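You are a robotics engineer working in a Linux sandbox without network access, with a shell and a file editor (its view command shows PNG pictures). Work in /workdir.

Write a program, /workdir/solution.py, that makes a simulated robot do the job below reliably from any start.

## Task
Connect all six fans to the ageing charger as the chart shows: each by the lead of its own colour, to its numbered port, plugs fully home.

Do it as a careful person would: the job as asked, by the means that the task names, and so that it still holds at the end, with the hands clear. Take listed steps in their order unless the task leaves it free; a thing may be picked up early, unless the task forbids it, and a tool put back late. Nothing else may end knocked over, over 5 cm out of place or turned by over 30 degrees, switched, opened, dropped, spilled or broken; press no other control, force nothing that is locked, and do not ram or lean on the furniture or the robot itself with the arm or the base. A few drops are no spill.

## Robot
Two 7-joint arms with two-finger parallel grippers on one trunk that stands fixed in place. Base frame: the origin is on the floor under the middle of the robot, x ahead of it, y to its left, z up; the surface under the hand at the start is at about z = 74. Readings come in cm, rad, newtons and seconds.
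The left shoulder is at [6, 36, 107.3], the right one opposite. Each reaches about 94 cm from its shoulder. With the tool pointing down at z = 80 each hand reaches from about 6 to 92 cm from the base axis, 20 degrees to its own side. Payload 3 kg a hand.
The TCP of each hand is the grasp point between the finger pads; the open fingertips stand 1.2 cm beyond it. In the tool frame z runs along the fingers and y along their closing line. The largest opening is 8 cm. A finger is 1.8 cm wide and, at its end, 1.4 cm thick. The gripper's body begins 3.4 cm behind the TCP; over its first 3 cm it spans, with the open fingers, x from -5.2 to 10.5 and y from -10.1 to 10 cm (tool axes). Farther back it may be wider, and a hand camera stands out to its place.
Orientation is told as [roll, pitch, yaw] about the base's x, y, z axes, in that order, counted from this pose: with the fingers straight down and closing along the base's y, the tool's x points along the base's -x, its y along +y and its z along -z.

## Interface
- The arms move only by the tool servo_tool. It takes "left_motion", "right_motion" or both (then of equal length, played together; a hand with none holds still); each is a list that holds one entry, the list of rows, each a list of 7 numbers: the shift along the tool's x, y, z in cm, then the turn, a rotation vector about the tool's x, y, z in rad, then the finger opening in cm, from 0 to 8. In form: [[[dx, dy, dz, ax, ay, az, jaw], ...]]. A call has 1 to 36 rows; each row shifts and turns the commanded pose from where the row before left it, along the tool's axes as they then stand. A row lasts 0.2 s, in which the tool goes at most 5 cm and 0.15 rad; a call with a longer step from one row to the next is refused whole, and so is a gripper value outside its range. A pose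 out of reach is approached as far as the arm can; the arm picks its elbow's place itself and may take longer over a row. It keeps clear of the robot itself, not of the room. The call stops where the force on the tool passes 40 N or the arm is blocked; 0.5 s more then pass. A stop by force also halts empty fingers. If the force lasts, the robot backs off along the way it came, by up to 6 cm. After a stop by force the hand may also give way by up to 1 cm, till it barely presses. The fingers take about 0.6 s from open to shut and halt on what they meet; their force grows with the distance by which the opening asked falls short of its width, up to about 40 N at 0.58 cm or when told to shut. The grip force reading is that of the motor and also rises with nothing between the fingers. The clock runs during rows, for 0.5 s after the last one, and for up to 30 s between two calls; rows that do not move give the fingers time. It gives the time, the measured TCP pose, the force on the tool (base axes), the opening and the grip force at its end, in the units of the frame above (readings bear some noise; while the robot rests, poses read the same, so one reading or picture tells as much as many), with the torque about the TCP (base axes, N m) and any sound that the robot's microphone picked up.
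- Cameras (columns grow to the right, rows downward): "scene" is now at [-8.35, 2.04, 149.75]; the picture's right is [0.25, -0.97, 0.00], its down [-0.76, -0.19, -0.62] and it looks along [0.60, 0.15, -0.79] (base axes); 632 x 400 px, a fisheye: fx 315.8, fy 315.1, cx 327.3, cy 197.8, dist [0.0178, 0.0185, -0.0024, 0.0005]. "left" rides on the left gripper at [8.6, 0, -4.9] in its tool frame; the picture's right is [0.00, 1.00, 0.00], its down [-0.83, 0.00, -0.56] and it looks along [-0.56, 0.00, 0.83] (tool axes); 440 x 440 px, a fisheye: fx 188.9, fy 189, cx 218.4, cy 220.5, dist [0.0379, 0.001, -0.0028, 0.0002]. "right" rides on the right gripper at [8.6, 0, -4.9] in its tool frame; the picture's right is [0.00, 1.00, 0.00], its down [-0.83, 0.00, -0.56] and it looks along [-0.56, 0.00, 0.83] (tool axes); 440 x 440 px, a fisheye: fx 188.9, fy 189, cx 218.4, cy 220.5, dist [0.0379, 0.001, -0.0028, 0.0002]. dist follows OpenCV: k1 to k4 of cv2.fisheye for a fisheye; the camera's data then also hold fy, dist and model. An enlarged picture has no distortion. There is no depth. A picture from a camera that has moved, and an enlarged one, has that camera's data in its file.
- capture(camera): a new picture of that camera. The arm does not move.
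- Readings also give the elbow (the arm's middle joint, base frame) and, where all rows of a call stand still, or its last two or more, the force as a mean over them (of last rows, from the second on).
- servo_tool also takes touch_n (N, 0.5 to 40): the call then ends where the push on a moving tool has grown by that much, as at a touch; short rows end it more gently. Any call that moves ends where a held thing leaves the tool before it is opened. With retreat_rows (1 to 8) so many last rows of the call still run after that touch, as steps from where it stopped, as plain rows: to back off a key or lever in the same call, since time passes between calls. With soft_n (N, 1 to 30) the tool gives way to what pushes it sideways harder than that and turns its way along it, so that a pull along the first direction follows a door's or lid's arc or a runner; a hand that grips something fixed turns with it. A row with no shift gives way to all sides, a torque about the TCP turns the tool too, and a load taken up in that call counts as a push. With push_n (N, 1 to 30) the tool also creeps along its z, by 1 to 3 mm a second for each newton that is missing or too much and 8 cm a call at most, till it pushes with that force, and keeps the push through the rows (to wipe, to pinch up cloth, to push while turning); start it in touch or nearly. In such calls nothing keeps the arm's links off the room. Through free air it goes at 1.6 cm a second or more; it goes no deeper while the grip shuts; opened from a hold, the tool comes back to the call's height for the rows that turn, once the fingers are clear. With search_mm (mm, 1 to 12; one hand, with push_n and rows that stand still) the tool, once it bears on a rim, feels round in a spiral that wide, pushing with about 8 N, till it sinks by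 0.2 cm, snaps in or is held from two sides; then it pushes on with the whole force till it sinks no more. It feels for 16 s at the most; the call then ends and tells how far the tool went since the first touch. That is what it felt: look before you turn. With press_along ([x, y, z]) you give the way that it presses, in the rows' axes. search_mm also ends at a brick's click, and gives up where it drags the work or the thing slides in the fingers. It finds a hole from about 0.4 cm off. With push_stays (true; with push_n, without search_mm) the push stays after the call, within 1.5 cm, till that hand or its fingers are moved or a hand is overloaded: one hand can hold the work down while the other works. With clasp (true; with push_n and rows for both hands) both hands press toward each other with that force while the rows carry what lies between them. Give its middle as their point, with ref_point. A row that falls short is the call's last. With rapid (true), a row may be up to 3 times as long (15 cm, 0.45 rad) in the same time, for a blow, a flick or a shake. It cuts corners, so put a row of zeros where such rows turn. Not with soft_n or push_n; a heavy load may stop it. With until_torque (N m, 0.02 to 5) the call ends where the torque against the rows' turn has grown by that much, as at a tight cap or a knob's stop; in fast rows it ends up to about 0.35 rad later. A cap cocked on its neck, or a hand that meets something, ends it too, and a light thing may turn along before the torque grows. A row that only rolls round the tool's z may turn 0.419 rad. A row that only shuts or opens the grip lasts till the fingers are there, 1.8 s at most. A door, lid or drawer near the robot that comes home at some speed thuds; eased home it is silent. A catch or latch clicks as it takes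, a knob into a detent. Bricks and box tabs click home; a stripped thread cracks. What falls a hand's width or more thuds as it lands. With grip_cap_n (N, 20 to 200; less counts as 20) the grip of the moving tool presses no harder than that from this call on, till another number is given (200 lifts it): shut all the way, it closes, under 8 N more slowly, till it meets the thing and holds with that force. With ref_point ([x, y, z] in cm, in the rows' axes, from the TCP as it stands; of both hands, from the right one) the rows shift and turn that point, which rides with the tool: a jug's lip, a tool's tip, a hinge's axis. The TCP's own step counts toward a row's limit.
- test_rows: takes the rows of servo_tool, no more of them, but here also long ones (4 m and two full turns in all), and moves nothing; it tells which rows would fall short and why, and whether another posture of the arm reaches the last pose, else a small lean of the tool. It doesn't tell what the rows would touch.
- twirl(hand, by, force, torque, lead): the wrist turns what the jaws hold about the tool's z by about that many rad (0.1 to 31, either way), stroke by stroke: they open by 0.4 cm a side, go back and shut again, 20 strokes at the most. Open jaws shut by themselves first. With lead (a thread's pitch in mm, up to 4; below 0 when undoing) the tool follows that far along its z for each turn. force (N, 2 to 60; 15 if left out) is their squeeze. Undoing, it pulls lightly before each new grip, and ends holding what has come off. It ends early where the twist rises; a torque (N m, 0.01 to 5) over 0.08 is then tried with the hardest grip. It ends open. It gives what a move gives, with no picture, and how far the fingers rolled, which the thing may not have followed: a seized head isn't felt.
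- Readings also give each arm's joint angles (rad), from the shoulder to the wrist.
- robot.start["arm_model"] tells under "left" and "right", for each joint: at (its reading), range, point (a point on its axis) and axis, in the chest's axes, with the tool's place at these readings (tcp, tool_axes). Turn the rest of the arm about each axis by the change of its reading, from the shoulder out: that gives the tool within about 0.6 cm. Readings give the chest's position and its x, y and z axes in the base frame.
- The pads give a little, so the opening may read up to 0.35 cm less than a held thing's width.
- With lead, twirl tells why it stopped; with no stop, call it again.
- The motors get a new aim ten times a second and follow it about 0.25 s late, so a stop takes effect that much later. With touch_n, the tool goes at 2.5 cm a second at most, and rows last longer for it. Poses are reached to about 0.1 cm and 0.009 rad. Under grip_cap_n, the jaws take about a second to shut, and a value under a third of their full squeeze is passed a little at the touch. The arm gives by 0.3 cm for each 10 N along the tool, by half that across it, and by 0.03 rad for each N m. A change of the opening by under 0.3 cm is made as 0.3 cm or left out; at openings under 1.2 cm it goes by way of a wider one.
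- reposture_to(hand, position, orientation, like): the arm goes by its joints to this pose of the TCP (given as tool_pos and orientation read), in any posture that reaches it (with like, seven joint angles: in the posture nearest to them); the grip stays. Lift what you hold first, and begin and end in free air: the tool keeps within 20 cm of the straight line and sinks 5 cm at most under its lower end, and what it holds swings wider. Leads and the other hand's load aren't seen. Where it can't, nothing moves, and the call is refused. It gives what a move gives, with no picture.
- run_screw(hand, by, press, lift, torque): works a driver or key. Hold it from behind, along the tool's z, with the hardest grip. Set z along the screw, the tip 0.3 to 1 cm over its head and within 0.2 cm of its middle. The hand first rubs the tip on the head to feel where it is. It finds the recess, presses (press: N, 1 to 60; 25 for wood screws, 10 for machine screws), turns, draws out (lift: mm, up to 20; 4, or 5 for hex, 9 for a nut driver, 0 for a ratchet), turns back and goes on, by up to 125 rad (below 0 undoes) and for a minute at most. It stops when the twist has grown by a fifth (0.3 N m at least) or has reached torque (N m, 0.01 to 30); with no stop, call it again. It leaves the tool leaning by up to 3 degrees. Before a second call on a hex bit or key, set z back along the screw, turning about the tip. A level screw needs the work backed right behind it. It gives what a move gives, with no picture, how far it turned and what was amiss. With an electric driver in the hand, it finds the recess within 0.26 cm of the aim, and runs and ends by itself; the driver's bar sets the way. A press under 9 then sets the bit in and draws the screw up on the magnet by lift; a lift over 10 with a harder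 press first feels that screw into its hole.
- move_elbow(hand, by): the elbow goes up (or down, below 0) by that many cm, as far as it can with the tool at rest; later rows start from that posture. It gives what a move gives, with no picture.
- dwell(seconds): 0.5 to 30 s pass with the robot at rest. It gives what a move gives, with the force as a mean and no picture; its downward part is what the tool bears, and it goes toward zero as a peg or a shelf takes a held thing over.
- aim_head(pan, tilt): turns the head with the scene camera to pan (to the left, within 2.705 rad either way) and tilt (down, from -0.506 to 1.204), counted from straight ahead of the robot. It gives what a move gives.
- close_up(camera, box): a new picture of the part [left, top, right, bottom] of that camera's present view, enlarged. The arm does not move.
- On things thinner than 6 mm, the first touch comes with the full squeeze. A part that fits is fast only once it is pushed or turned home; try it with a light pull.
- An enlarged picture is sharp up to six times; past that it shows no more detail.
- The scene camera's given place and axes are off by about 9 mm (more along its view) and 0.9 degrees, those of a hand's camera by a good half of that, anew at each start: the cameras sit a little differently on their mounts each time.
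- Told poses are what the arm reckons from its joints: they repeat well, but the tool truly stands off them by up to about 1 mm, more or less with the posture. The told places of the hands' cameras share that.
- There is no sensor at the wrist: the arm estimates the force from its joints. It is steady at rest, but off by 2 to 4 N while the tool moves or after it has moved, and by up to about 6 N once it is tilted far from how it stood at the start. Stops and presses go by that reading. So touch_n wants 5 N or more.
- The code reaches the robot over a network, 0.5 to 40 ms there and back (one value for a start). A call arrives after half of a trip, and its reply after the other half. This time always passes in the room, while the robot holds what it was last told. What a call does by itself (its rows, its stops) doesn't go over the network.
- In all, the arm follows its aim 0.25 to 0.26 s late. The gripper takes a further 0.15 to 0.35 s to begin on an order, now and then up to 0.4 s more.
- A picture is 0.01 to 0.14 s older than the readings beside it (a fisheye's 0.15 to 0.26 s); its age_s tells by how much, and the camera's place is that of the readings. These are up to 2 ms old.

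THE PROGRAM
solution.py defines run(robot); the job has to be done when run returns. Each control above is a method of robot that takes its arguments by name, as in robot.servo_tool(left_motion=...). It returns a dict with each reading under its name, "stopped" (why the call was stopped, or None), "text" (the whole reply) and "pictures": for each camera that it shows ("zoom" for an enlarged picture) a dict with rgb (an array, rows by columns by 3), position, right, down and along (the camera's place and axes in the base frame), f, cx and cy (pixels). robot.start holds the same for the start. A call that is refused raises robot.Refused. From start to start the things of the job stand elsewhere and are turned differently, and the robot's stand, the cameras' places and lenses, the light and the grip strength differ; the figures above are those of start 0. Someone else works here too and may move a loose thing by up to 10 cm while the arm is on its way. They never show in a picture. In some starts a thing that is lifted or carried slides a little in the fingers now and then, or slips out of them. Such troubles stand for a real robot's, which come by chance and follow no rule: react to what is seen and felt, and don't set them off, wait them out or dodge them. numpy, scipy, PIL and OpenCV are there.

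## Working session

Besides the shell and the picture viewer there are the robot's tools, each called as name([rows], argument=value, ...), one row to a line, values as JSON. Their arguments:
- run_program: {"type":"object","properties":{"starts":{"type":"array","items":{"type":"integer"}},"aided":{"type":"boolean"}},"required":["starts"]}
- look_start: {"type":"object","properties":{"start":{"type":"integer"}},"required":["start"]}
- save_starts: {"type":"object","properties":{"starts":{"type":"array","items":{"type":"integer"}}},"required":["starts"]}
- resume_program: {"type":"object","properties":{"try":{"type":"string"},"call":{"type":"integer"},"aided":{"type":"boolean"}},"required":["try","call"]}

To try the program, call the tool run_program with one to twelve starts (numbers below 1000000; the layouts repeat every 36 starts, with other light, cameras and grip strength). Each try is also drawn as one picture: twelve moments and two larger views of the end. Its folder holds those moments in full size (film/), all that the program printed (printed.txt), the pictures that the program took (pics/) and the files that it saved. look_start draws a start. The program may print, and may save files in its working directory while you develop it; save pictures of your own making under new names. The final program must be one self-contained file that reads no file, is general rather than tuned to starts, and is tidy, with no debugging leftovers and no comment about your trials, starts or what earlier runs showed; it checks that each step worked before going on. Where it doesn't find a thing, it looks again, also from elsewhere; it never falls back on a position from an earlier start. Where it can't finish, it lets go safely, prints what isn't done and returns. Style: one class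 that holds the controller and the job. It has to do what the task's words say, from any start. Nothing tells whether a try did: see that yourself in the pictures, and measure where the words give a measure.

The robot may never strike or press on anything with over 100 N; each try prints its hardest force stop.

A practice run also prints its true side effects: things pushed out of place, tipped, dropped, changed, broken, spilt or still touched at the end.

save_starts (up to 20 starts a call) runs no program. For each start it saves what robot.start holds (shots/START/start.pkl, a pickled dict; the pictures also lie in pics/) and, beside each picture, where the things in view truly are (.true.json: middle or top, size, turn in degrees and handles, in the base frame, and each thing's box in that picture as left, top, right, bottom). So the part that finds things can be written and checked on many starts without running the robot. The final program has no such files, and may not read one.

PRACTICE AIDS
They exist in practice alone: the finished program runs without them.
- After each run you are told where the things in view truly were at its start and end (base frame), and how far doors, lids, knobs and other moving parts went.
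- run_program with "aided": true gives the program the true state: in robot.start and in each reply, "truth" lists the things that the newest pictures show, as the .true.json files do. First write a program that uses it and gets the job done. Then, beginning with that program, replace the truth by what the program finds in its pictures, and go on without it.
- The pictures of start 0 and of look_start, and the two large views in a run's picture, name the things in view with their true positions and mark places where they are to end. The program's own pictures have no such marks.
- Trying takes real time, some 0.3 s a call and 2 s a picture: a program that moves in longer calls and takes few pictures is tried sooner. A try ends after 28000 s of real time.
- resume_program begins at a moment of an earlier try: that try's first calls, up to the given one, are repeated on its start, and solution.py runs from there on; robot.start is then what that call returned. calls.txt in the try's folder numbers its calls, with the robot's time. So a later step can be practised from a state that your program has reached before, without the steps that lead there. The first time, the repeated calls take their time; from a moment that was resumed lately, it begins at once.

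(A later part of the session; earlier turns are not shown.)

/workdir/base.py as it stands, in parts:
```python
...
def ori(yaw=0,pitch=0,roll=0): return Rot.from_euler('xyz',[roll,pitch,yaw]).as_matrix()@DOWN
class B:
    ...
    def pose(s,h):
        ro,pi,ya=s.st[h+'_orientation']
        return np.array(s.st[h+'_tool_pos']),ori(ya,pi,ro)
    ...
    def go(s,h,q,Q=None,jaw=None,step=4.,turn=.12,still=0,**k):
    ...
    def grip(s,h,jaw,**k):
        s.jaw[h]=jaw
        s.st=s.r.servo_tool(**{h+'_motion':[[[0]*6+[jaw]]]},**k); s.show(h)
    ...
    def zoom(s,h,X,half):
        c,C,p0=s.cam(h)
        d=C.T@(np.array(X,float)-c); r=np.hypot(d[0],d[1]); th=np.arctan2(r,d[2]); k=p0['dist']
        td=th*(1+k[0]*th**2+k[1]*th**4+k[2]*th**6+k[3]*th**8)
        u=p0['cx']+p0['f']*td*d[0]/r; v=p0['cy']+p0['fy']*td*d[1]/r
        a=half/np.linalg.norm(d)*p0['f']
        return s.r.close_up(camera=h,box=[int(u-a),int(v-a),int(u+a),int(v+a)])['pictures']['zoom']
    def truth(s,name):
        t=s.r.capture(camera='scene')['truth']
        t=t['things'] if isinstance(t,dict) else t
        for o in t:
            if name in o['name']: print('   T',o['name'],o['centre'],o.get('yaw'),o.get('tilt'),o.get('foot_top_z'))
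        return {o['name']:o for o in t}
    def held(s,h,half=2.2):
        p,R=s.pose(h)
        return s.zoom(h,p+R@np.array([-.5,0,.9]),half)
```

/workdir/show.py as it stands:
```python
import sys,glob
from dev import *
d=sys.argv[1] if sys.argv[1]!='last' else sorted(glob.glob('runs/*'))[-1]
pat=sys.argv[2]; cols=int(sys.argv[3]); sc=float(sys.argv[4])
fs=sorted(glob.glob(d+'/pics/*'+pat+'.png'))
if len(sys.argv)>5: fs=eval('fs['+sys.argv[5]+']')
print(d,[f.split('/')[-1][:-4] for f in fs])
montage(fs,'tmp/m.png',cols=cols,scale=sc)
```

View /workdir/tmp/m.png

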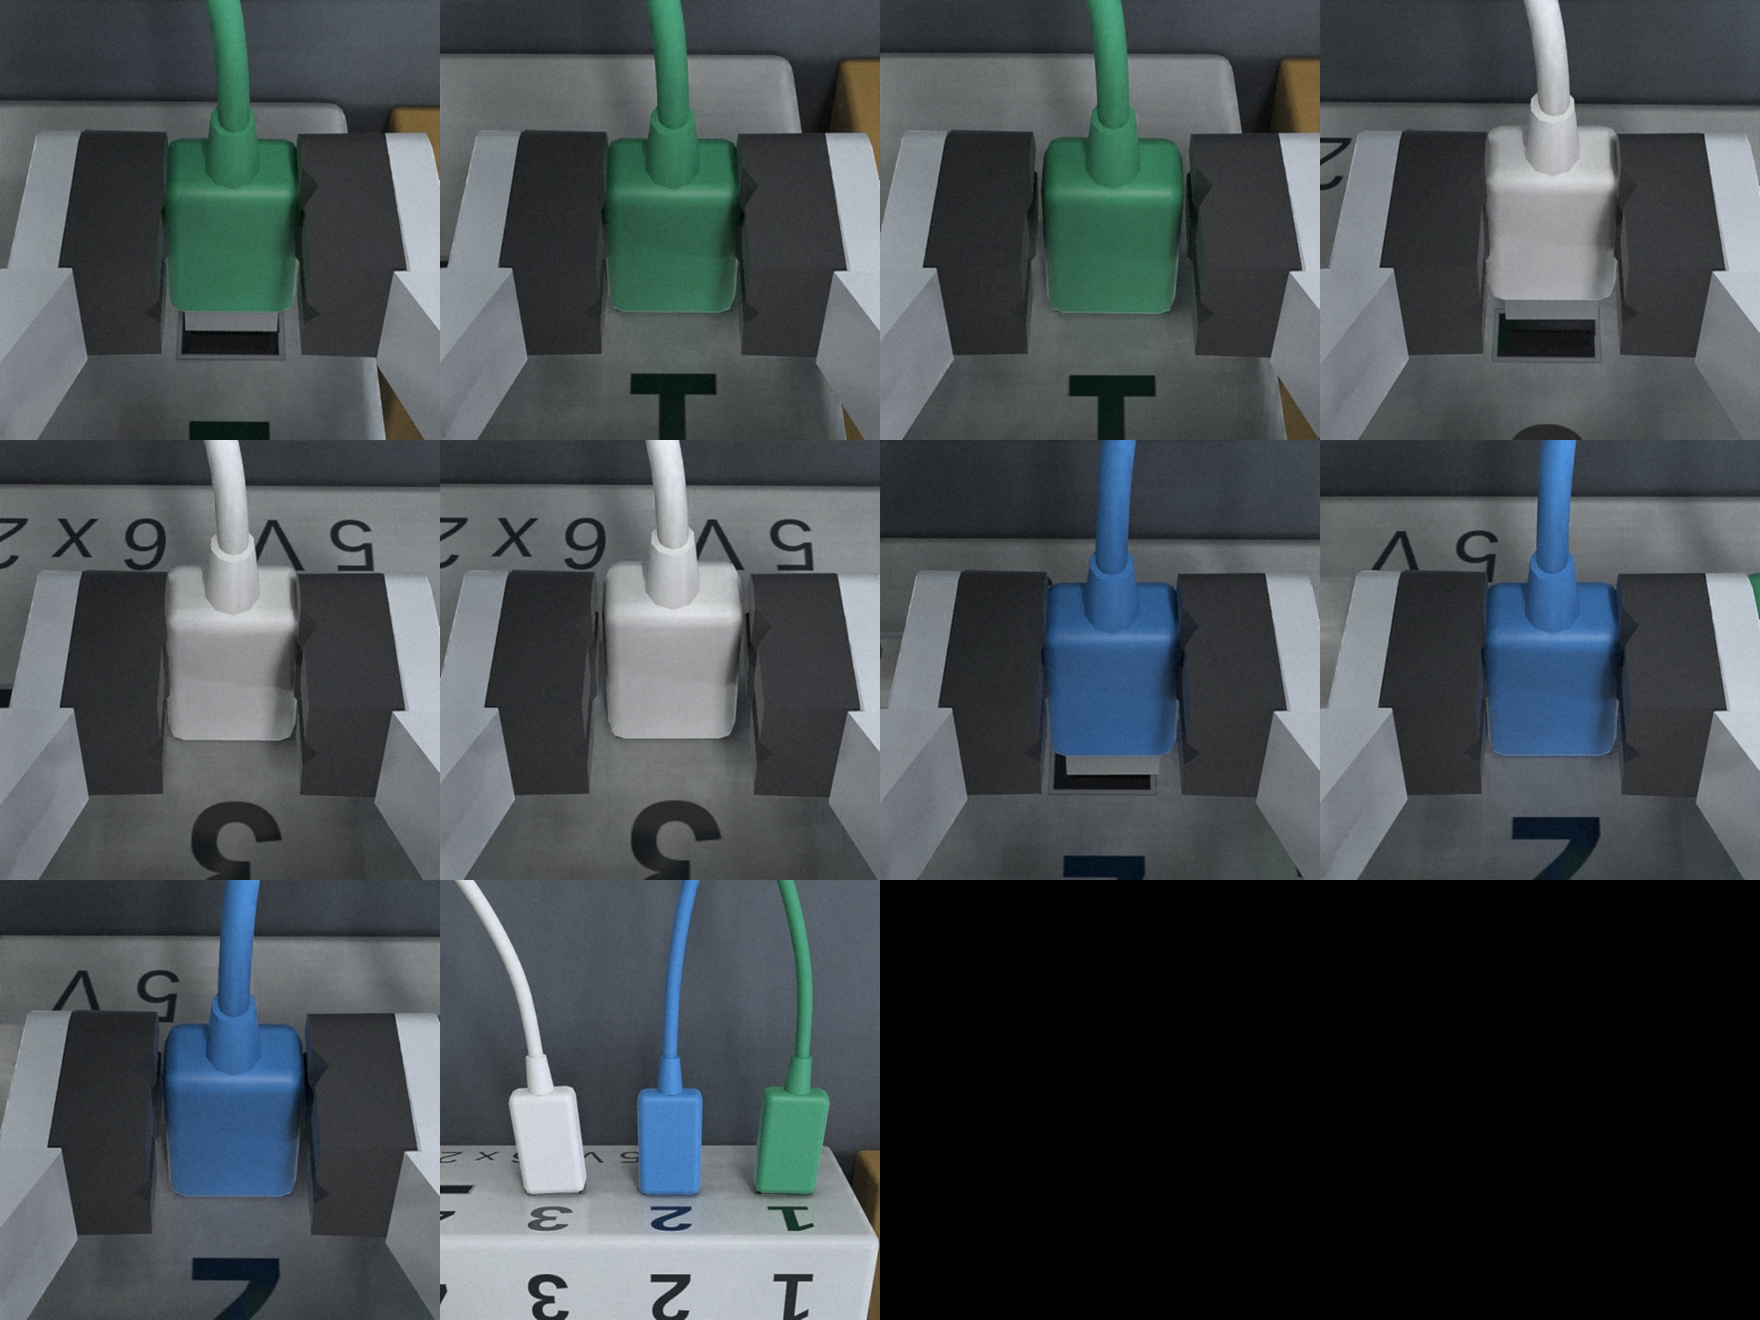

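```bash
cd /workdir; grep -n "60.5 s" runs/008_start0/calls.txt; cat > body.py <<'EOF'
def run(robot):
    b=B(robot); h='left'
    for name,y,back,depth in (('blue',1.5,1.7,.25),('yellow',-4.5,1.8,.4)):
        T=b.truth(name+' wide'); o=T[name+' wide plug']
        yaw=np.radians(o['yaw']+90); ax=np.array([np.cos(yaw),np.sin(yaw),0])
        g=np.array(o['centre'])-ax*back
        b.go(h,[g[0],g[1],83],ori(yaw),jaw=2.8)
        b.go(h,[g[0],g[1],75.35],ori(yaw),still=1)
        b.grip(h,0); b.held(h)
        b.go(h,[g[0],g[1],82],ori(yaw))
        b.go(h,[62,y,82],ori())
        x0=68.05-2.15-back
        b.go(h,[x0-.4,y,78.95],ori(),still=2)
        b.held(h); b.truth(name+' wide')
        b.go(h,[x0+depth+.1,y,78.95],ori(),step=.15,still=2)
        b.held(h); b.truth(name+' wide')
        b.grip(h,1.9)
        b.go(h,[x0+depth-.9,y,78.8],ori(),step=.3,still=2)
        b.held(h); b.truth(name+' wide')
        b.grip(h,.75)
        b.held(h); b.truth(name+' wide')
        for x in np.arange(63.9,65.6,.25):
            b.go(h,[x,y,78.8],ori(),still=2)
            if b.st['left_ft_force'][0]<-22: break
        b.held(h); b.truth('wide')
        b.go(h,[64,y,78.8],ori(),jaw=1.3)
        b.go(h,[64,y,84],ori())
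    b.go(h,[70,0,92],ori(),still=2,jaw=8)
    b.zoom(h,[67,0,78],6); b.truth('wide')
EOF
cat base.py body.py > solution.py
```

```text
65:65 60.5 s servo_tool
66:66 60.5 s capture
```

resume_program(try="runs/008_start0", call=65, aided=true)

```text
start 0: the program ran to its end; ended at 111 s after 65 calls; force stops 0; side effects: none; picture: runs/009_start0/film.png
truly, at the start (base frame, cm): blue charge lead middle [46.4, 25.7, 74.2]; blue wide plug middle [60.2, 24.0, 74.4], turned -89.0 degrees; blue narrow plug middle [60.1, 28.0, 74.4], turned -89.0 degrees; yellow charge lead middle [46.9, 14.4, 74.2]; yellow wide plug middle [60.6, 11.9, 74.4], turned -92.0 degrees; yellow narrow plug middle [60.7, 15.9, 74.4], turned -92.0 degrees; green charge lead middle [44.9, -6.9, 74.3]; green wide plug middle [58.5, -1.9, 74.4], turned -66.0 degrees; green narrow plug middle [54.9, 1.6, 74.4], turned -70.0 degrees; purple charge lead middle [45.9, -8.0, 74.3]; purple wide plug middle [59.6, -7.9, 74.4], turned -85.0 degrees; purple narrow plug middle [59.4, -11.3, 74.4], turned -97.0 degrees; white charge lead middle [49.9, -28.9, 74.2]; white wide plug middle [60.7, -20.1, 74.4], turned -57.0 degrees; white narrow plug middle [62.8, -23.5, 74.4], turned -57.0 degrees; pink charge lead middle [42.7, -33.2, 74.4]
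truly, at the end (base frame, cm): blue charge lead middle [51.6, 9.6, 74.6]; blue wide plug middle [65.3, 0.6, 74.5], turned -78.0 degrees; blue narrow plug middle [60.2, 27.3, 74.4], turned -43.0 degrees; yellow charge lead middle [50.4, 7.2, 74.9]; yellow wide plug middle [64.3, -5.2, 75.0], turned -114.0 degrees; yellow narrow plug middle [60.9, 16.1, 74.4], turned -99.0 degrees; green charge lead middle [50.3, -0.7, 75.0]; green wide plug middle [66.8, 4.5, 78.0], turned -90.0 degrees; green narrow plug middle [55.5, 2.7, 74.4], turned -104.0 degrees; purple charge lead middle [46.2, -7.4, 74.3]; purple wide plug middle [59.6, -7.9, 74.4], turned -86.0 degrees; purple narrow plug middle [59.5, -11.1, 74.4], turned -109.0 degrees; white charge lead middle [54.5, -17.0, 74.8]; white wide plug middle [66.8, -1.5, 78.0], turned -90.0 degrees; white narrow plug middle [62.9, -23.5, 74.4], turned -54.0 degrees; pink charge lead middle [42.4, -31.6, 74.3]
w 1.5 40.2  
92.5 left [63.66, -4.48, 78.95] [-0.002, 0.007, 0.0] F [-1.4, -0.5, 0.4] M [0.02, -0.1, 0.15] w 1.5 39.9  
   T yellow wide plug [65.5, -4.5, 78.0] -90.0 90 [77.6, 78.4]
94.6 left [64.26, -4.52, 78.99] [0.0, 0.009, 0.0] F [-10.2, 2.4, 2.0] M [-0.36, -0.25, 0.02] w 1.5 39.7  
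   T yellow wide plug [66.1, -4.5, 78.0] -90.0 89 [77.6, 78.5]
96.7 left [64.2, -4.52, 78.97] [-0.002, 0.007, 0.0] F [-1.0, 0.4, -0.5] M [-0.26, -0.2, -0.09] w 1.9 0.0  
98.4 left [63.58, -4.51, 78.81] [-0.002, 0.007, 0.0] F [-0.5, 0.4, -0.4] M [-0.15, 0.05, -0.05] w 1.9 0.0  
   T yellow wide plug [64.3, -5.2, 75.0] -114.0 65 [73.7, 76.3]
99.5 left [63.59, -4.51, 78.81] [-0.002, 0.007, 0.0] F [-0.4, 0.5, -0.4] M [-0.13, 0.03, -0.06] w 0.8 0.1  
   T yellow wide plug [64.3, -5.2, 75.0] -114.0 65 [73.7, 76.3]
100.6 left [63.88, -4.47, 78.83] [-0.002, 0.007, 0.0] F [-2.6, 1.3, -0.8] M [-0.29, -0.15, -0.12] w 0.8 0.1  
101.8 left [64.09, -4.51, 78.79] [-0.002, 0.007, 0.0] F [-2.3, 0.5, -0.1] M [-0.1, -0.19, -0.03] w 0.8 0.0  
102.8 left [64.33, -4.47, 78.79] [-0.002, 0.007, 0.0] F [-3.1, 0.1, -0.2] M [-0.03, -0.25, -0.03] w 0.8 0.1  
104.0 left [64.55, -4.51, 78.8] [-0.002, 0.007, 0.0] F [-2.3, -0.2, 0.2] M [0.02, -0.19, 0.01] w 0.8 0.0  
105.1 left [64.79, -4.46, 78.81] [-0.002, 0.007, 0.0] F [-2.0, 0.5, 0.4] M [-0.1, -0.19, 0.07] w 0.8 0.1  
106.2 left [65.13, -4.46, 78.76] [-0.002, 0.007, 0.0] F [-1.1, 0.0, 1.2] M [-0.07, -0.17, 0.05] w 0.8 0.0  
107.3 left [65.34, -4.5, 78.75] [-0.002, 0.007, 0.0] F [-1.1, 0.6, 1.2] M [-0.02, -0.21, 0.09] w 0.8 0.0  
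   T blue wide plug [65.3, 0.6, 74.5] -78.0 88 [74.0, 75.0]
   T yellow wide plug [64.3, -5.2, 75.0] -114.0 65 [73.7, 76.3]
   T green wide plug [66.8, 4.5, 78.0] -90.0 90 [77.6, 78.4]
   T purple wide plug [59.6, -7.9, 74.4] -86.0 90 [74.0, 74.8]
   T white wide plug [66.8, -1.5, 78.0] -90.0 91 [77.5, 78.4]
108.5 left [63.99, -4.46, 78.78] [-0.002, 0.007, 0.0] F [0.0, 0.1, -0.1] M [0.0, 0.0, -0.07] w 1.3 0.1  
109.4 left [64.02, -4.5, 84.02] [-0.002, 0.007, 0.0] F [-1.0, -0.4, 0.1] M [0.01, 0.0, -0.04] w 1.3 0.0  
110.9 left [70.06, 0.02, 91.95] [0.0, 0.005, -0.002] F [-0.2, -0.1, 0.0] M [-0.09, -0.03, 0.0] w 7.95 0.1  
   T blue wide plug [65.3, 0.6, 74.5] -78.0 88 [74.0, 75.0]
   T yellow wide plug [64.3, -5.2, 75.0] -114.0 65 [73.7, 76.3]
   T green wide plug [66.8, 4.5, 78.0] -90.0 90 [77.6, 78.4]
   T purple wide plug [59.6, -7.9, 74.4] -86.0 90 [74.0, 74.8]
   T white wide plug [66.8, -1.5, 78.0] -90.0 91 [77.5, 78.4]
```

```bash
cd /workdir; python3 show.py last zoom 6 .75 -13:; cat $(ls -d runs/* | tail -1)/printed.txt | cut -c1-150 | head -38
```

```text
runs/009_start0 ['081_zoom', '086_zoom', '089_zoom', '093_zoom', '096_zoom', '106_zoom', '114_zoom', '119_zoom', '122_zoom', '126_zoom', '129_zoom', '139_zoom', '144_zoom']
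   T blue wide plug [60.2, 24.0, 74.4] -89.0 90 [74.0, 74.8]
62.5 left [58.47, 24.02, 83.05] [-0.006, 0.002, 0.012] F [-1.2, -0.6, 0.0] M [0.0, -0.3, -0.18] w 2.77 0.0  
63.6 left [58.45, 23.99, 75.33] [-0.002, 0.007, 0.019] F [0.4, 0.0, 1.2] M [-0.1, -0.02, -0.02] w 2.77 0.0  
64.7 left [58.44, 23.99, 75.34] [-0.002, 0.007, 0.019] F [0.4, -0.1, 1.3] M [-0.1, -0.03, -0.02] w 1.5 40.0  
65.6 left [58.46, 23.97, 82.02] [0.0, 0.009, 0.019] F [0.4, -0.3, -0.3] M [0.02, -0.11, -0.01] w 1.5 40.1  
67.3 left [62.04, 1.55, 82.07] [0.002, 0.006, 0.002] F [-1.3, 0.2, -0.1] M [-0.2, -0.19, 0.05] w 1.5 39.8  
68.4 left [63.76, 1.55, 78.94] [0.0, 0.006, 0.002] F [-0.9, 0.1, -0.2] M [-0.13, -0.04, 0.08] w 1.5 40.4  
   T blue wide plug [65.5, 1.5, 78.0] -90.0 90 [77.6, 78.4]
70.3 left [64.27, 1.45, 78.94] [0.0, 0.007, 0.0] F [-8.0, 1.1, 2.8] M [-0.07, -0.28, -0.16] w 1.5 39.9  
   T blue wide plug [66.1, 1.5, 78.0] -90.0 89 [77.6, 78.5]
72.4 left [64.23, 1.47, 78.94] [0.0, 0.006, 0.002] F [-2.8, 1.2, 0.4] M [-0.13, -0.27, -0.12] w 1.9 0.1  
74.1 left [63.55, 1.53, 78.8] [0.0, 0.006, 0.002] F [0.3, -0.5, 0.8] M [-0.02, -0.01, 0.03] w 1.9 0.0  
   T blue wide plug [65.1, 1.2, 74.9] -104.0 71 [73.7, 76.0]
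75.2 left [63.55, 1.53, 78.8] [0.0, 0.006, 0.002] F [0.2, -0.5, 0.8] M [-0.01, 0.0, 0.0] w 0.8 0.0  
   T blue wide plug [65.1, 1.2, 74.9] -104.0 71 [73.7, 76.0]
76.4 left [63.86, 1.52, 78.78] [0.0, 0.006, 0.002] F [-1.3, -0.4, 1.1] M [0.06, -0.12, 0.01] w 0.8 0.1  
77.5 left [64.16, 1.5, 78.8] [0.0, 0.006, 0.002] F [-3.0, -0.7, -0.2] M [0.06, -0.24, 0.04] w 0.8 0.0  
78.6 left [64.35, 1.5, 78.77] [0.0, 0.006, 0.002] F [-2.0, 0.0, -0.6] M [0.02, -0.07, -0.09] w 0.8 0.1  
79.7 left [64.6, 1.52, 78.79] [0.0, 0.006, 0.002] F [-3.1, -0.2, -0.4] M [-0.07, -0.17, -0.12] w 0.8 0.0  
80.8 left [64.88, 1.53, 78.8] [0.0, 0.006, 0.002] F [-1.5, 0.4, -0.1] M [0.01, -0.1, -0.03] w 0.8 0.0  
81.9 left [65.09, 1.46, 78.79] [0.0, 0.006, 0.002] F [-1.4, -0.5, 0.9] M [0.07, -0.11, -0.01] w 0.8 0.2  
83.0 left [65.36, 1.51, 78.81] [0.0, 0.006, 0.002] F [-1.2, -1.0, 1.3] M [0.06, 0.01, -0.11] w 0.8 0.1  
   T blue wide plug [65.1, 1.2, 74.9] -104.0 71 [73.7, 76.0]
   T yellow wide plug [60.6, 11.9, 74.4] -92.0 90 [74.0, 74.8]
   T green wide plug [66.8, 4.5, 78.0] -90.0 90 [77.6, 78.4]
   T purple wide plug [59.6, -7.9, 74.4] -86.0 90 [74.0, 74.8]
   T white wide plug [66.8, -1.5, 78.0] -90.0 91 [77.5, 78.4]
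84.2 left [63.94, 1.47, 78.82] [0.0, 0.006, 0.002] F [0.7, -0.4, -0.1] M [0.01, 0.16, 0.12] w 1.3 0.0  
85.1 left [63.96, 1.49, 84.0] [0.0, 0.006, 0.002] F [-0.8, -0.3, 0.0] M [0.1, -0.11, -0.05] w 1.3 0.0  
   T yellow wide plug [60.6, 11.9, 74.4] -92.0 90 [74.0, 74.8]
86.8 left [58.82, 12.02, 83.05] [0.0, 0.009, -0.037] F [-1.2, 0.4, 0.3] M [-0.04, -0.13, -0.12] w 2.8 0.1  
87.9 left [58.77, 11.96, 75.42] [0.0, 0.007, -0.037] F [-0.7, 1.0, -0.3] M [-0.18, -0.01, 0.08] w 2.8 0.0  
89.0 left [58.76, 11.96, 75.37] [0.0, 0.007, -0.037] F [-1.0, 1.0, -0.5] M [-0.12, -0.04, 0.06] w 1.5 39.9  
89.9 left [58.77, 11.99, 82.01] [0.0, 0.009, -0.035] F [-0.7, 0.0, -1.3] M [-0.04, -0.04, -0.17] w 1.5 39.7  
91.4 left [61.93, -4.49, 82.02] [0.0, 0.007, 0.0] F [-0.9, 1.5, 0.7] M [-0.14, -0.11, -0.18] w 1.5 40.2  
92.5 left [63.66, -4.48, 78.95] [-0.002, 0.007, 0.0] F [-1.4, -0.5, 0.4] M [0.02, -0.1, 0.15] w 1.5 39.9  
   T yellow wide plug [65.5, -4.5, 78.0] -90.0 90 [77.6, 78.4]
94.6 left [64.26, -4.52, 78.99] [0.0, 0.009, 0.0] F [-10.2, 2.4, 2.0] M [-0.36, -0.25, 0.02] w 1.5 39.7  
```

View /workdir/tmp/m.png

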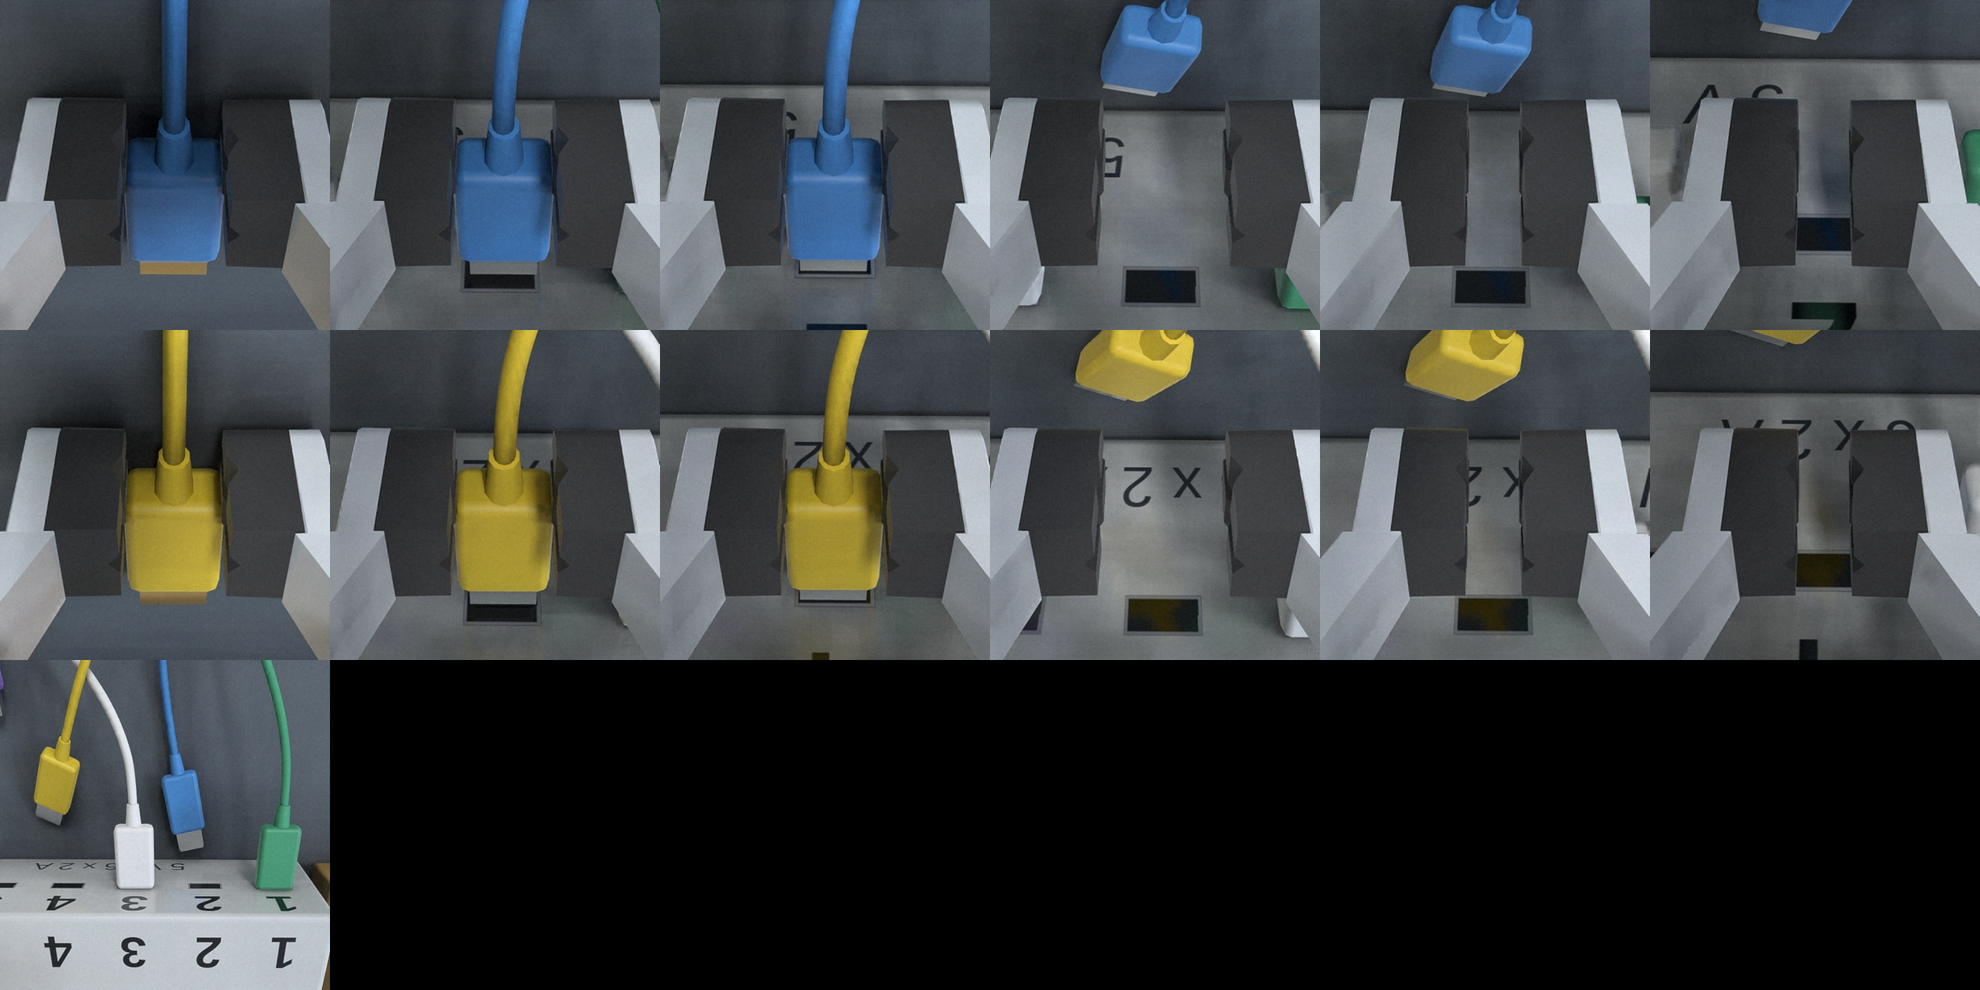

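```bash
cd /workdir; cat > body.py <<'EOF'
def run(robot):
    b=B(robot); h='left'
    show=b.show; b.show=lambda h:None
    for name,y,z,back,L,yt in (('blue wide',1.5,78.97,1.85,2.15,-7.52),('yellow narrow',18.5,79.9,.6,1.9,18.5)):
        T=b.truth(name); o=T[name+' plug']
        yaw=np.radians(o['yaw']+90); ax=np.array([np.cos(yaw),np.sin(yaw),0])
        g=np.array(o['centre'])-ax*back
        b.go(h,[g[0],g[1],83],ori(yaw),jaw=2.8)
        b.go(h,[g[0],g[1],75.35],ori(yaw),still=1)
        b.grip(h,0); show(h)
        b.go(h,[g[0],g[1],82],ori(yaw))
        b.go(h,[60,yt,82],ori())
        x0=68.05-L-back
        b.go(h,[x0-.6,yt,z],ori(),still=2);  b.truth(name)
        for dy,dz in [(0,0),(.15,0),(.25,0),(-.15,0),(-.25,0),(0,.15),(0,.25),(0,-.15),(0,-.25)]:
            b.go(h,[x0-.5,yt+dy,z+dz],ori(),still=1); p=b.pose(h)[0]
            b.go(h,[x0+(.6 if L>2 else .45),yt+dy,z+dz],ori(),step=.2,still=1); q=b.pose(h)[0]
            print('off',p[1:]-[yt,z],'->',q-[x0,yt,z],b.st['left_ft_force'],b.st.get('heard'))
            b.go(h,[x0-.5,yt+dy,z+dz],ori())
        b.held(h)
        b.go(h,[60,yt,82],ori())
        b.go(h,[60,y,82],ori())
        b.go(h,[x0-.4,y,z],ori(),still=2); b.truth(name)
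        for x in np.arange(x0+.3,x0+2,.2):
            b.go(h,[x,y,z],ori(),still=1); show(h)
            if b.st['left_ft_force'][0]<-24: break
        b.held(h); b.truth(name[-4:])
        p=b.pose(h)[0]
        b.go(h,[p[0]+.1,y,z],ori(),still=1); show(h)
        b.grip(h,1.62 if L>2 else 1.5); show(h); b.truth(name[-4:])
        b.go(h,[p[0]-1.5,y,z],ori(),step=.3); show(h)
        b.truth(name[-4:])
        b.go(h,[p[0]-1.5,y,84],ori())
    b.go(h,[70,0,92],ori(),still=2,jaw=8)
    b.zoom(h,[67,0,78],6)
EOF
cat base.py body.py > solution.py
```

```text
(no output)
```

resume_program(try="runs/008_start0", call=65, aided=true)

```text
start 0: the program ran to its end; ended at 171 s after 114 calls; force stops 0; side effects: none; picture: runs/010_start0/film.png
truly, at the start (base frame, cm): blue charge lead middle [46.4, 25.7, 74.2]; blue wide plug middle [60.2, 24.0, 74.4], turned -89.0 degrees; blue narrow plug middle [60.1, 28.0, 74.4], turned -89.0 degrees; yellow charge lead middle [46.9, 14.4, 74.2]; yellow wide plug middle [60.6, 11.9, 74.4], turned -92.0 degrees; yellow narrow plug middle [60.7, 15.9, 74.4], turned -92.0 degrees; green charge lead middle [44.9, -6.9, 74.3]; green wide plug middle [58.5, -1.9, 74.4], turned -66.0 degrees; green narrow plug middle [54.9, 1.6, 74.4], turned -70.0 degrees; purple charge lead middle [45.9, -8.0, 74.3]; purple wide plug middle [59.6, -7.9, 74.4], turned -85.0 degrees; purple narrow plug middle [59.4, -11.3, 74.4], turned -97.0 degrees; white charge lead middle [49.9, -28.9, 74.2]; white wide plug middle [60.7, -20.1, 74.4], turned -57.0 degrees; white narrow plug middle [62.8, -23.5, 74.4], turned -57.0 degrees; pink charge lead middle [42.7, -33.2, 74.4]
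truly, at the end (base frame, cm): blue charge lead middle [52.2, 10.9, 75.3]; blue wide plug middle [66.7, 1.5, 78.0], turned -90.0 degrees; blue narrow plug middle [60.2, 27.4, 74.4], turned -42.0 degrees; yellow charge lead middle [51.0, 17.4, 74.9]; yellow wide plug middle [60.7, 11.8, 74.4], turned -87.0 degrees; yellow narrow plug middle [66.8, 18.5, 78.9], turned -90.0 degrees; green charge lead middle [50.3, -0.6, 75.1]; green wide plug middle [66.7, 4.7, 78.0], turned -95.0 degrees; green narrow plug middle [55.5, 2.8, 74.4], turned -104.0 degrees; purple charge lead middle [46.2, -7.4, 74.3]; purple wide plug middle [59.6, -7.9, 74.4], turned -86.0 degrees; purple narrow plug middle [59.6, -11.1, 74.4], turned -109.0 degrees; white charge lead middle [54.2, -17.4, 75.0]; white wide plug middle [66.7, -1.7, 78.0], turned -83.0 degrees; white narrow plug middle [62.9, -23.5, 74.4], turned -54.0 degrees; pink charge lead middle [42.4, -31.6, 74.3]
5] None
off [-0.21  0.  ] -> [-0.19 -0.31 -0.11] [-12.6, 0.1, 4.3] None
off [-0.03  0.15] -> [-0.08 -0.03  0.02] [-9.7, 0.1, 0.8] None
off [0.01 0.28] -> [-0.05 -0.04  0.05] [-9.3, 0.8, 1.3] None
off [-0.04 -0.14] -> [-0.19 -0.07 -0.28] [-14.8, 2.4, 3.6] None
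off [ 0.   -0.27] -> [-0.19 -0.02 -0.36] [-13.6, 0.1, 1.4] None
   T yellow narrow plug [65.8, 18.6, 78.9] -90.0 92 [78.5, 79.3]
158.2 left [65.45, 18.44, 79.93] [0.002, 0.005, -0.002] F [-9.4, -0.4, 4.3] M [-0.11, -0.32, 0.08] w 1.07 40.4  
159.1 left [65.59, 18.48, 79.94] [0.002, 0.007, -0.003] F [-12.8, 0.1, 5.8] M [-0.09, -0.31, 0.04] w 1.07 39.5  
160.0 left [65.64, 18.48, 79.95] [0.004, 0.009, -0.002] F [-16.2, 2.3, 7.3] M [-0.15, -0.37, 0.08] w 1.07 40.1  
160.9 left [66.0, 18.47, 79.95] [0.002, 0.007, -0.003] F [-10.4, 0.4, 4.8] M [-0.13, -0.28, 0.07] w 1.07 40.2  {'heard': 'snap'}
161.8 left [66.02, 18.46, 79.96] [0.004, 0.011, -0.002] F [-15.8, 1.8, 6.6] M [-0.11, -0.29, 0.11] w 1.07 40.4  
162.7 left [66.04, 18.46, 79.96] [0.004, 0.014, -0.004] F [-22.0, 1.9, 8.2] M [-0.11, -0.28, 0.11] w 1.07 39.7  
163.6 left [66.05, 18.45, 79.94] [0.005, 0.018, -0.002] F [-29.1, 3.5, 9.8] M [-0.11, -0.22, 0.07] w 1.07 39.5  
   T blue narrow plug [60.2, 27.4, 74.5] -42.0 85 [73.9, 75.0]
   T yellow narrow plug [66.9, 18.4, 78.9] -89.0 92 [78.5, 79.4]
   T green narrow plug [55.5, 2.8, 74.4] -104.0 90 [74.0, 74.7]
   T purple narrow plug [59.6, -11.1, 74.4] -109.0 87 [74.0, 74.9]
   T white narrow plug [62.9, -23.5, 74.4] -54.0 90 [74.0, 74.7]
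164.5 left [65.98, 18.46, 79.91] [0.002, 0.003, -0.003] F [-0.9, -1.2, 2.8] M [-0.1, -0.23, -0.02] w 1.07 40.4  
165.8 left [65.92, 18.53, 79.84] [0.002, 0.003, -0.003] F [-2.0, 0.6, 0.3] M [-0.03, -0.17, 0.12] w 1.48 0.0  
   T blue narrow plug [60.2, 27.4, 74.4] -42.0 86 [74.0, 74.9]
   T yellow narrow plug [66.8, 18.5, 78.9] -90.0 92 [78.5, 79.4]
   T green narrow plug [55.5, 2.8, 74.4] -104.0 90 [74.0, 74.7]
   T purple narrow plug [59.6, -11.1, 74.4] -109.0 87 [74.0, 74.9]
   T white narrow plug [62.9, -23.5, 74.4] -54.0 90 [74.0, 74.7]
167.6 left [64.31, 18.44, 79.83] [0.002, 0.003, -0.003] F [1.0, 0.4, 0.9] M [0.02, 0.1, -0.06] w 1.48 0.0  
   T blue narrow plug [60.2, 27.4, 74.4] -42.0 86 [74.0, 74.9]
   T yellow narrow plug [66.8, 18.5, 78.9] -90.0 92 [78.5, 79.4]
   T green narrow plug [55.5, 2.8, 74.4] -104.0 90 [74.0, 74.7]
   T purple narrow plug [59.6, -11.1, 74.4] -109.0 87 [74.0, 74.9]
   T white narrow plug [62.9, -23.5, 74.4] -54.0 90 [74.0, 74.7]
```

```bash
cd /workdir; python3 show.py last zoom 5 .75 -5:; cat $(ls -d runs/* | tail -1)/printed.txt | cut -c1-150 | head -48
```

```text
runs/010_start0 ['119_zoom', '135_zoom', '182_zoom', '195_zoom', '204_zoom']
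   T blue wide plug [60.2, 24.0, 74.4] -89.0 90 [74.0, 74.8]
64.8 left [58.3, 23.96, 75.35] [-0.002, 0.007, 0.019] F [0.2, 0.2, 0.7] M [0.02, -0.05, -0.02] w 1.5 40.0  
   T blue wide plug [65.3, -7.5, 78.0] -89.0 90 [77.6, 78.5]
off [ 0.05 -0.02] -> [ 0.26 -0.04 -0.02] [-10.0, 3.7, 3.3] None
off [ 0.11 -0.03] -> [ 0.21  0.03 -0.03] [-9.4, -0.5, 0.6] None
off [ 0.24 -0.04] -> [-0.09  0.15 -0.07] [-16.9, 2.1, 1.5] None
off [-0.15  0.  ] -> [ 0.14 -0.1  -0.03] [-12.6, 3.5, 3.7] None
off [-0.22  0.02] -> [-0.11 -0.36  0.  ] [-15.6, 4.1, 3.2] None
off [0.   0.12] -> [ 0.21 -0.08  0.11] [-8.6, 0.9, 0.8] None
off [0.01 0.22] -> [ 0.16 -0.07  0.2 ] [-9.1, -0.3, 0.3] None
off [-0.01 -0.15] -> [-0.08 -0.12 -0.21] [-15.2, 3.1, 2.9] None
off [ 0.   -0.29] -> [-0.09 -0.08 -0.3 ] [-15.1, 4.2, 2.8] None
   T blue wide plug [65.3, 1.6, 77.9] -89.0 86 [77.4, 78.5]
105.3 left [64.05, 1.47, 78.95] [0.0, 0.005, 0.0] F [-3.3, -0.8, 2.3] M [0.06, -0.14, -0.09] w 1.5 40.3  
106.3 left [64.12, 1.49, 78.95] [0.002, 0.007, -0.002] F [-6.1, -1.3, 2.5] M [0.05, -0.16, -0.08] w 1.5 40.1  
107.2 left [64.27, 1.47, 78.95] [0.002, 0.007, 0.0] F [-8.7, 0.3, 4.0] M [0.05, -0.28, -0.05] w 1.5 39.6  
108.1 left [64.35, 1.44, 78.95] [0.002, 0.009, -0.002] F [-11.7, -0.5, 3.9] M [0.01, -0.33, -0.09] w 1.5 39.9  
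109.0 left [64.39, 1.41, 78.92] [0.002, 0.01, -0.002] F [-15.5, 0.6, 4.7] M [0.02, -0.32, 0.0] w 1.5 40.5  
109.9 left [64.59, 1.42, 78.89] [0.002, 0.012, -0.005] F [-16.9, 2.6, 5.7] M [-0.07, -0.23, -0.12] w 1.5 40.4  
110.8 left [64.86, 1.43, 78.88] [0.002, 0.012, -0.002] F [-13.1, 2.0, 2.7] M [-0.13, -0.12, -0.01] w 1.5 39.6  {'heard': 'snap'}
111.7 left [64.86, 1.43, 78.88] [0.003, 0.014, -0.004] F [-20.0, 3.2, 4.6] M [-0.1, -0.12, 0.02] w 1.5 39.9  
112.6 left [64.88, 1.44, 78.81] [0.005, 0.019, -0.002] F [-25.9, 5.8, 6.4] M [-0.14, -0.07, 0.06] w 1.5 39.5  
   T blue wide plug [66.8, 1.5, 77.9] -89.0 92 [77.4, 78.4]
   T yellow wide plug [60.6, 11.9, 74.4] -92.0 90 [74.0, 74.8]
   T green wide plug [66.8, 4.5, 78.0] -90.0 90 [77.6, 78.4]
   T purple wide plug [59.6, -7.9, 74.4] -86.0 90 [74.0, 74.8]
   T white wide plug [66.7, -1.5, 78.0] -89.0 91 [77.5, 78.4]
113.5 left [64.85, 1.48, 78.84] [0.0, 0.007, -0.004] F [2.3, -2.0, -1.8] M [-0.08, -0.1, -0.17] w 1.5 40.3  
115.3 left [64.85, 1.53, 78.84] [0.0, 0.007, -0.002] F [-0.5, -0.1, 0.6] M [0.08, -0.23, 0.01] w 1.6 0.1  
   T blue wide plug [66.7, 1.5, 78.0] -90.0 91 [77.5, 78.4]
   T yellow wide plug [60.6, 11.9, 74.4] -92.0 90 [74.0, 74.8]
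   T green wide plug [66.7, 4.7, 78.0] -96.0 91 [77.5, 78.4]
   T purple wide plug [59.6, -7.9, 74.4] -86.0 90 [74.0, 74.8]
   T white wide plug [66.7, -1.7, 78.0] -83.0 91 [77.5, 78.4]
117.0 left [63.11, 1.44, 78.93] [0.0, 0.007, -0.004] F [0.0, 0.5, 0.9] M [0.05, -0.06, -0.07] w 1.6 0.1  
   T blue wide plug [66.7, 1.5, 78.0] -90.0 91 [77.5, 78.4]
   T yellow wide plug [60.6, 11.9, 74.4] -92.0 90 [74.0, 74.8]
   T green wide plug [66.7, 4.7, 78.0] -96.0 91 [77.5, 78.4]
   T purple wide plug [59.6, -7.9, 74.4] -86.0 90 [74.0, 74.8]
   T white wide plug [66.7, -1.7, 78.0] -83.0 91 [77.5, 78.4]
   T yellow narrow plug [60.7, 15.9, 74.4] -92.0 90 [74.0, 74.7]
121.5 left [59.8, 15.92, 75.37] [-0.002, 0.005, -0.033] F [-0.4, -0.6, 0.1] M [-0.01, -0.11, 0.03] w 1.07 40.2  
   T yellow narrow plug [65.6, 18.5, 78.9] -90.0 90 [78.5, 79.2]
off [ 0.04 -0.05] -> [-0.07 -0.05  0.05] [-11.2, 0.9, 3.8] None
off [0.12 0.  ] -> [-0.02  0.06  0.01] [-11.4, -0.5, 4.0] None
off [0.3 0. ] -> [-0.2   0.24 -0.11] [-14.8, -0.3, 1.6] None
off [-0.11  0.02] -> [-0.18 -0.19 -0.11] [-13.5, 1.4, 2.5] None
off [-0.21  0.  ] -> [-0.19 -0.31 -0.11] [-12.6, 0.1, 4.3] None
```

View /workdir/tmp/m.png

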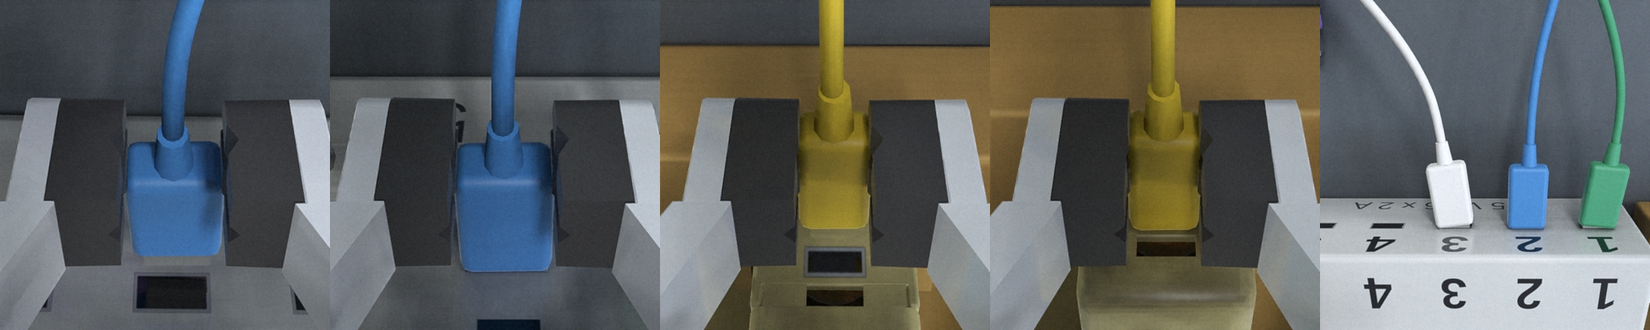

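```bash
cd /workdir; grep "113.5 s" runs/010_start0/calls.txt; cat > body.py <<'EOF'
def run(robot):
    b=B(robot); h='left'; b.jaw[h]=0
    p=b.pose(h)[0]
    def T():
        t=robot.capture(camera='scene')['truth']; t=t['things'] if isinstance(t,dict) else t
        print('   ',[(o['centre'],o['yaw'],o['tilt']) for o in t if o['name'] in('blue wide plug','green wide plug','white wide plug')])
    b.grip(h,1.5); T()
    for d in (.15,.3,.45,.6,.9):
        b.go(h,p-[d,0,0],None,step=.15,still=1)
    T()
    b.go(h,p-[1.2,0,0],None,step=.3,still=1)
    for y in (1.5,4.5,-1.5):
        b.go(h,[63.8,y,80.5],ori(),jaw=1.3)
        b.go(h,[63.8,y,78.75],ori())
        b.grip(h,.8)
        b.go(h,[65.1,y,78.75],ori(),step=.3,still=1); T()
        b.held(h)
        b.go(h,[63.8,y,78.75],ori())
        b.go(h,[63.8,y,80.5],ori())
    T()
EOF
cat base.py body.py > solution.py
```

```text
117 113.5 s servo_tool
```

resume_program(try="runs/010_start0", call=117, aided=true)

```text
start 0: the program ran to its end; ended at 142 s after 34 calls; force stops 0; side effects: ageing blue lead a is still touched; picture: runs/011_start0/film.png
truly, at the start (base frame, cm): blue charge lead middle [46.4, 25.7, 74.2]; blue wide plug middle [60.2, 24.0, 74.4], turned -89.0 degrees; blue narrow plug middle [60.1, 28.0, 74.4], turned -89.0 degrees; yellow charge lead middle [46.9, 14.4, 74.2]; yellow wide plug middle [60.6, 11.9, 74.4], turned -92.0 degrees; yellow narrow plug middle [60.7, 15.9, 74.4], turned -92.0 degrees; green charge lead middle [44.9, -6.9, 74.3]; green wide plug middle [58.5, -1.9, 74.4], turned -66.0 degrees; green narrow plug middle [54.9, 1.6, 74.4], turned -70.0 degrees; purple charge lead middle [45.9, -8.0, 74.3]; purple wide plug middle [59.6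, -7.9, 74.4], turned -85.0 degrees; purple narrow plug middle [59.4, -11.3, 74.4], turned -97.0 degrees; white charge lead middle [49.9, -28.9, 74.2]; white wide plug middle [60.7, -20.1, 74.4], turned -57.0 degrees; white narrow plug middle [62.8, -23.5, 74.4], turned -57.0 degrees; pink charge lead middle [42.7, -33.2, 74.4]
truly, at the end (base frame, cm): blue charge lead middle [52.6, 9.5, 74.9]; blue wide plug middle [65.5, -1.5, 80.4], turned -90.0 degrees; blue narrow plug middle [60.3, 27.2, 74.4], turned -34.0 degrees; yellow charge lead middle [46.9, 14.4, 74.2]; yellow wide plug middle [60.6, 11.9, 74.4], turned -92.0 degrees; yellow narrow plug middle [60.7, 15.9, 74.4], turned -92.0 degrees; green charge lead middle [49.8, -1.2, 74.5]; green wide plug middle [65.5, 4.8, 74.5], turned -79.0 degrees; green narrow plug middle [55.5, 2.8, 74.4], turned -106.0 degrees; purple charge lead middle [46.0, -7.7, 74.3]; purple wide plug middle [59.7, -7.9, 74.4], turned -86.0 degrees; purple narrow plug middle [59.5, -11.2, 74.4], turned -102.0 degrees; white charge lead middle [53.2, -18.3, 74.3]; white wide plug middle [65.0, -1.9, 74.4], turned -57.0 degrees; white narrow plug middle [62.9, -23.5, 74.4], turned -54.0 degrees; pink charge lead middle [42.4, -31.6, 74.3]
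47, 78.87] [0.002, 0.01, -0.003] F [-0.1, 0.3, 0.0] M [-0.12, -0.1, -0.06] w 1.5 40.2  
123.7 left [63.84, 1.53, 80.51] [0.004, 0.001, -0.004] F [-1.0, -0.7, -0.3] M [0.06, 0.01, -0.17] w 1.55 14.2  
125.0 left [63.83, 1.49, 78.73] [-0.002, -0.005, -0.004] F [-0.7, 1.4, 0.1] M [0.03, -0.03, 0.21] w 1.55 15.5  
126.1 left [63.83, 1.5, 78.73] [-0.002, -0.004, -0.004] F [-0.6, 1.5, 0.1] M [0.01, -0.05, 0.22] w 1.5 39.2  
127.8 left [64.37, 1.44, 78.61] [0.003, 0.011, -0.002] F [-21.3, 4.2, 3.3] M [-0.09, 0.01, 0.08] w 1.5 40.5  
    [([66.3, 1.4, 77.8], -89.0, 96), ([66.7, 4.6, 78.0], -95.0, 91), ([66.7, -1.7, 78.0], -83.0, 91)]
128.5 left [63.83, 1.53, 78.75] [0.0, -0.003, -0.001] F [0.2, 0.2, -0.7] M [0.04, 0.05, -0.04] w 1.5 39.8  
129.4 left [63.85, 1.52, 80.5] [0.0, -0.002, -0.001] F [-1.5, -1.6, -0.1] M [0.17, -0.1, -0.13] w 1.5 39.5  
130.6 left [63.83, 4.5, 80.48] [0.0, -0.002, -0.001] F [-1.1, -0.6, -1.3] M [0.05, -0.1, 0.0] w 1.55 13.3  
132.0 left [63.79, 4.44, 78.9] [0.0, -0.002, -0.001] F [-1.3, -0.2, 3.5] M [-0.22, -0.2, 0.03] w 1.55 17.9  
132.9 left [63.79, 4.44, 78.9] [0.0, -0.002, -0.001] F [-1.7, -0.5, 3.1] M [-0.23, -0.17, 0.03] w 1.5 40.2  
134.6 left [64.22, 4.41, 78.23] [0.005, 0.016, -0.005] F [-22.8, 2.6, 2.5] M [-0.22, -0.06, -0.03] w 1.5 40.0  
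    [([66.0, 4.4, 77.9], -89.0, 116), ([66.6, 4.4, 77.2], -86.0, 115), ([66.7, -1.7, 78.0], -83.0, 91)]
135.3 left [63.85, 4.54, 78.73] [0.002, -0.002, -0.002] F [0.0, -0.2, -0.6] M [-0.02, 0.0, -0.03] w 1.5 39.7  {'heard': 'pop'}
136.2 left [63.79, 4.48, 80.49] [0.0, 0.0, -0.002] F [-0.7, 1.2, -1.3] M [-0.13, 0.03, -0.06] w 1.5 39.9  
137.1 left [63.84, -1.52, 80.5] [0.002, -0.002, -0.002] F [-0.4, 1.6, -1.0] M [-0.22, 0.04, 0.04] w 1.55 14.0  
137.8 left [63.82, -1.57, 78.91] [0.0, -0.002, -0.002] F [-1.4, 0.0, 2.4] M [0.06, -0.04, 0.05] w 1.55 13.5  
138.7 left [63.82, -1.57, 78.88] [0.0, -0.004, -0.002] F [-1.6, 0.0, 2.4] M [0.09, -0.05, 0.06] w 1.5 40.1  
140.4 left [64.58, -1.57, 78.58] [0.002, 0.004, -0.003] F [-10.1, -0.7, -0.3] M [0.16, -0.01, 0.02] w 1.5 40.0  
    [([66.2, -1.6, 78.4], -90.0, 127), ([65.5, 4.9, 74.5], -79.0, 87), ([66.4, -1.9, 77.2], -79.0, 112)]
141.1 left [63.77, -1.46, 78.73] [0.0, -0.004, -0.002] F [-0.8, -0.1, 0.2] M [0.16, -0.03, 0.01] w 1.5 40.0  
142.0 left [63.84, -1.5, 80.47] [0.0, -0.002, -0.002] F [-1.1, 1.0, -1.1] M [-0.21, -0.13, 0.01] w 1.5 39.4  
    [([65.5, -1.5, 80.4], -90.0, 129), ([65.5, 4.8, 74.5], -79.0, 88), ([65.0, -1.9, 74.4], -57.0, 89)]
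```

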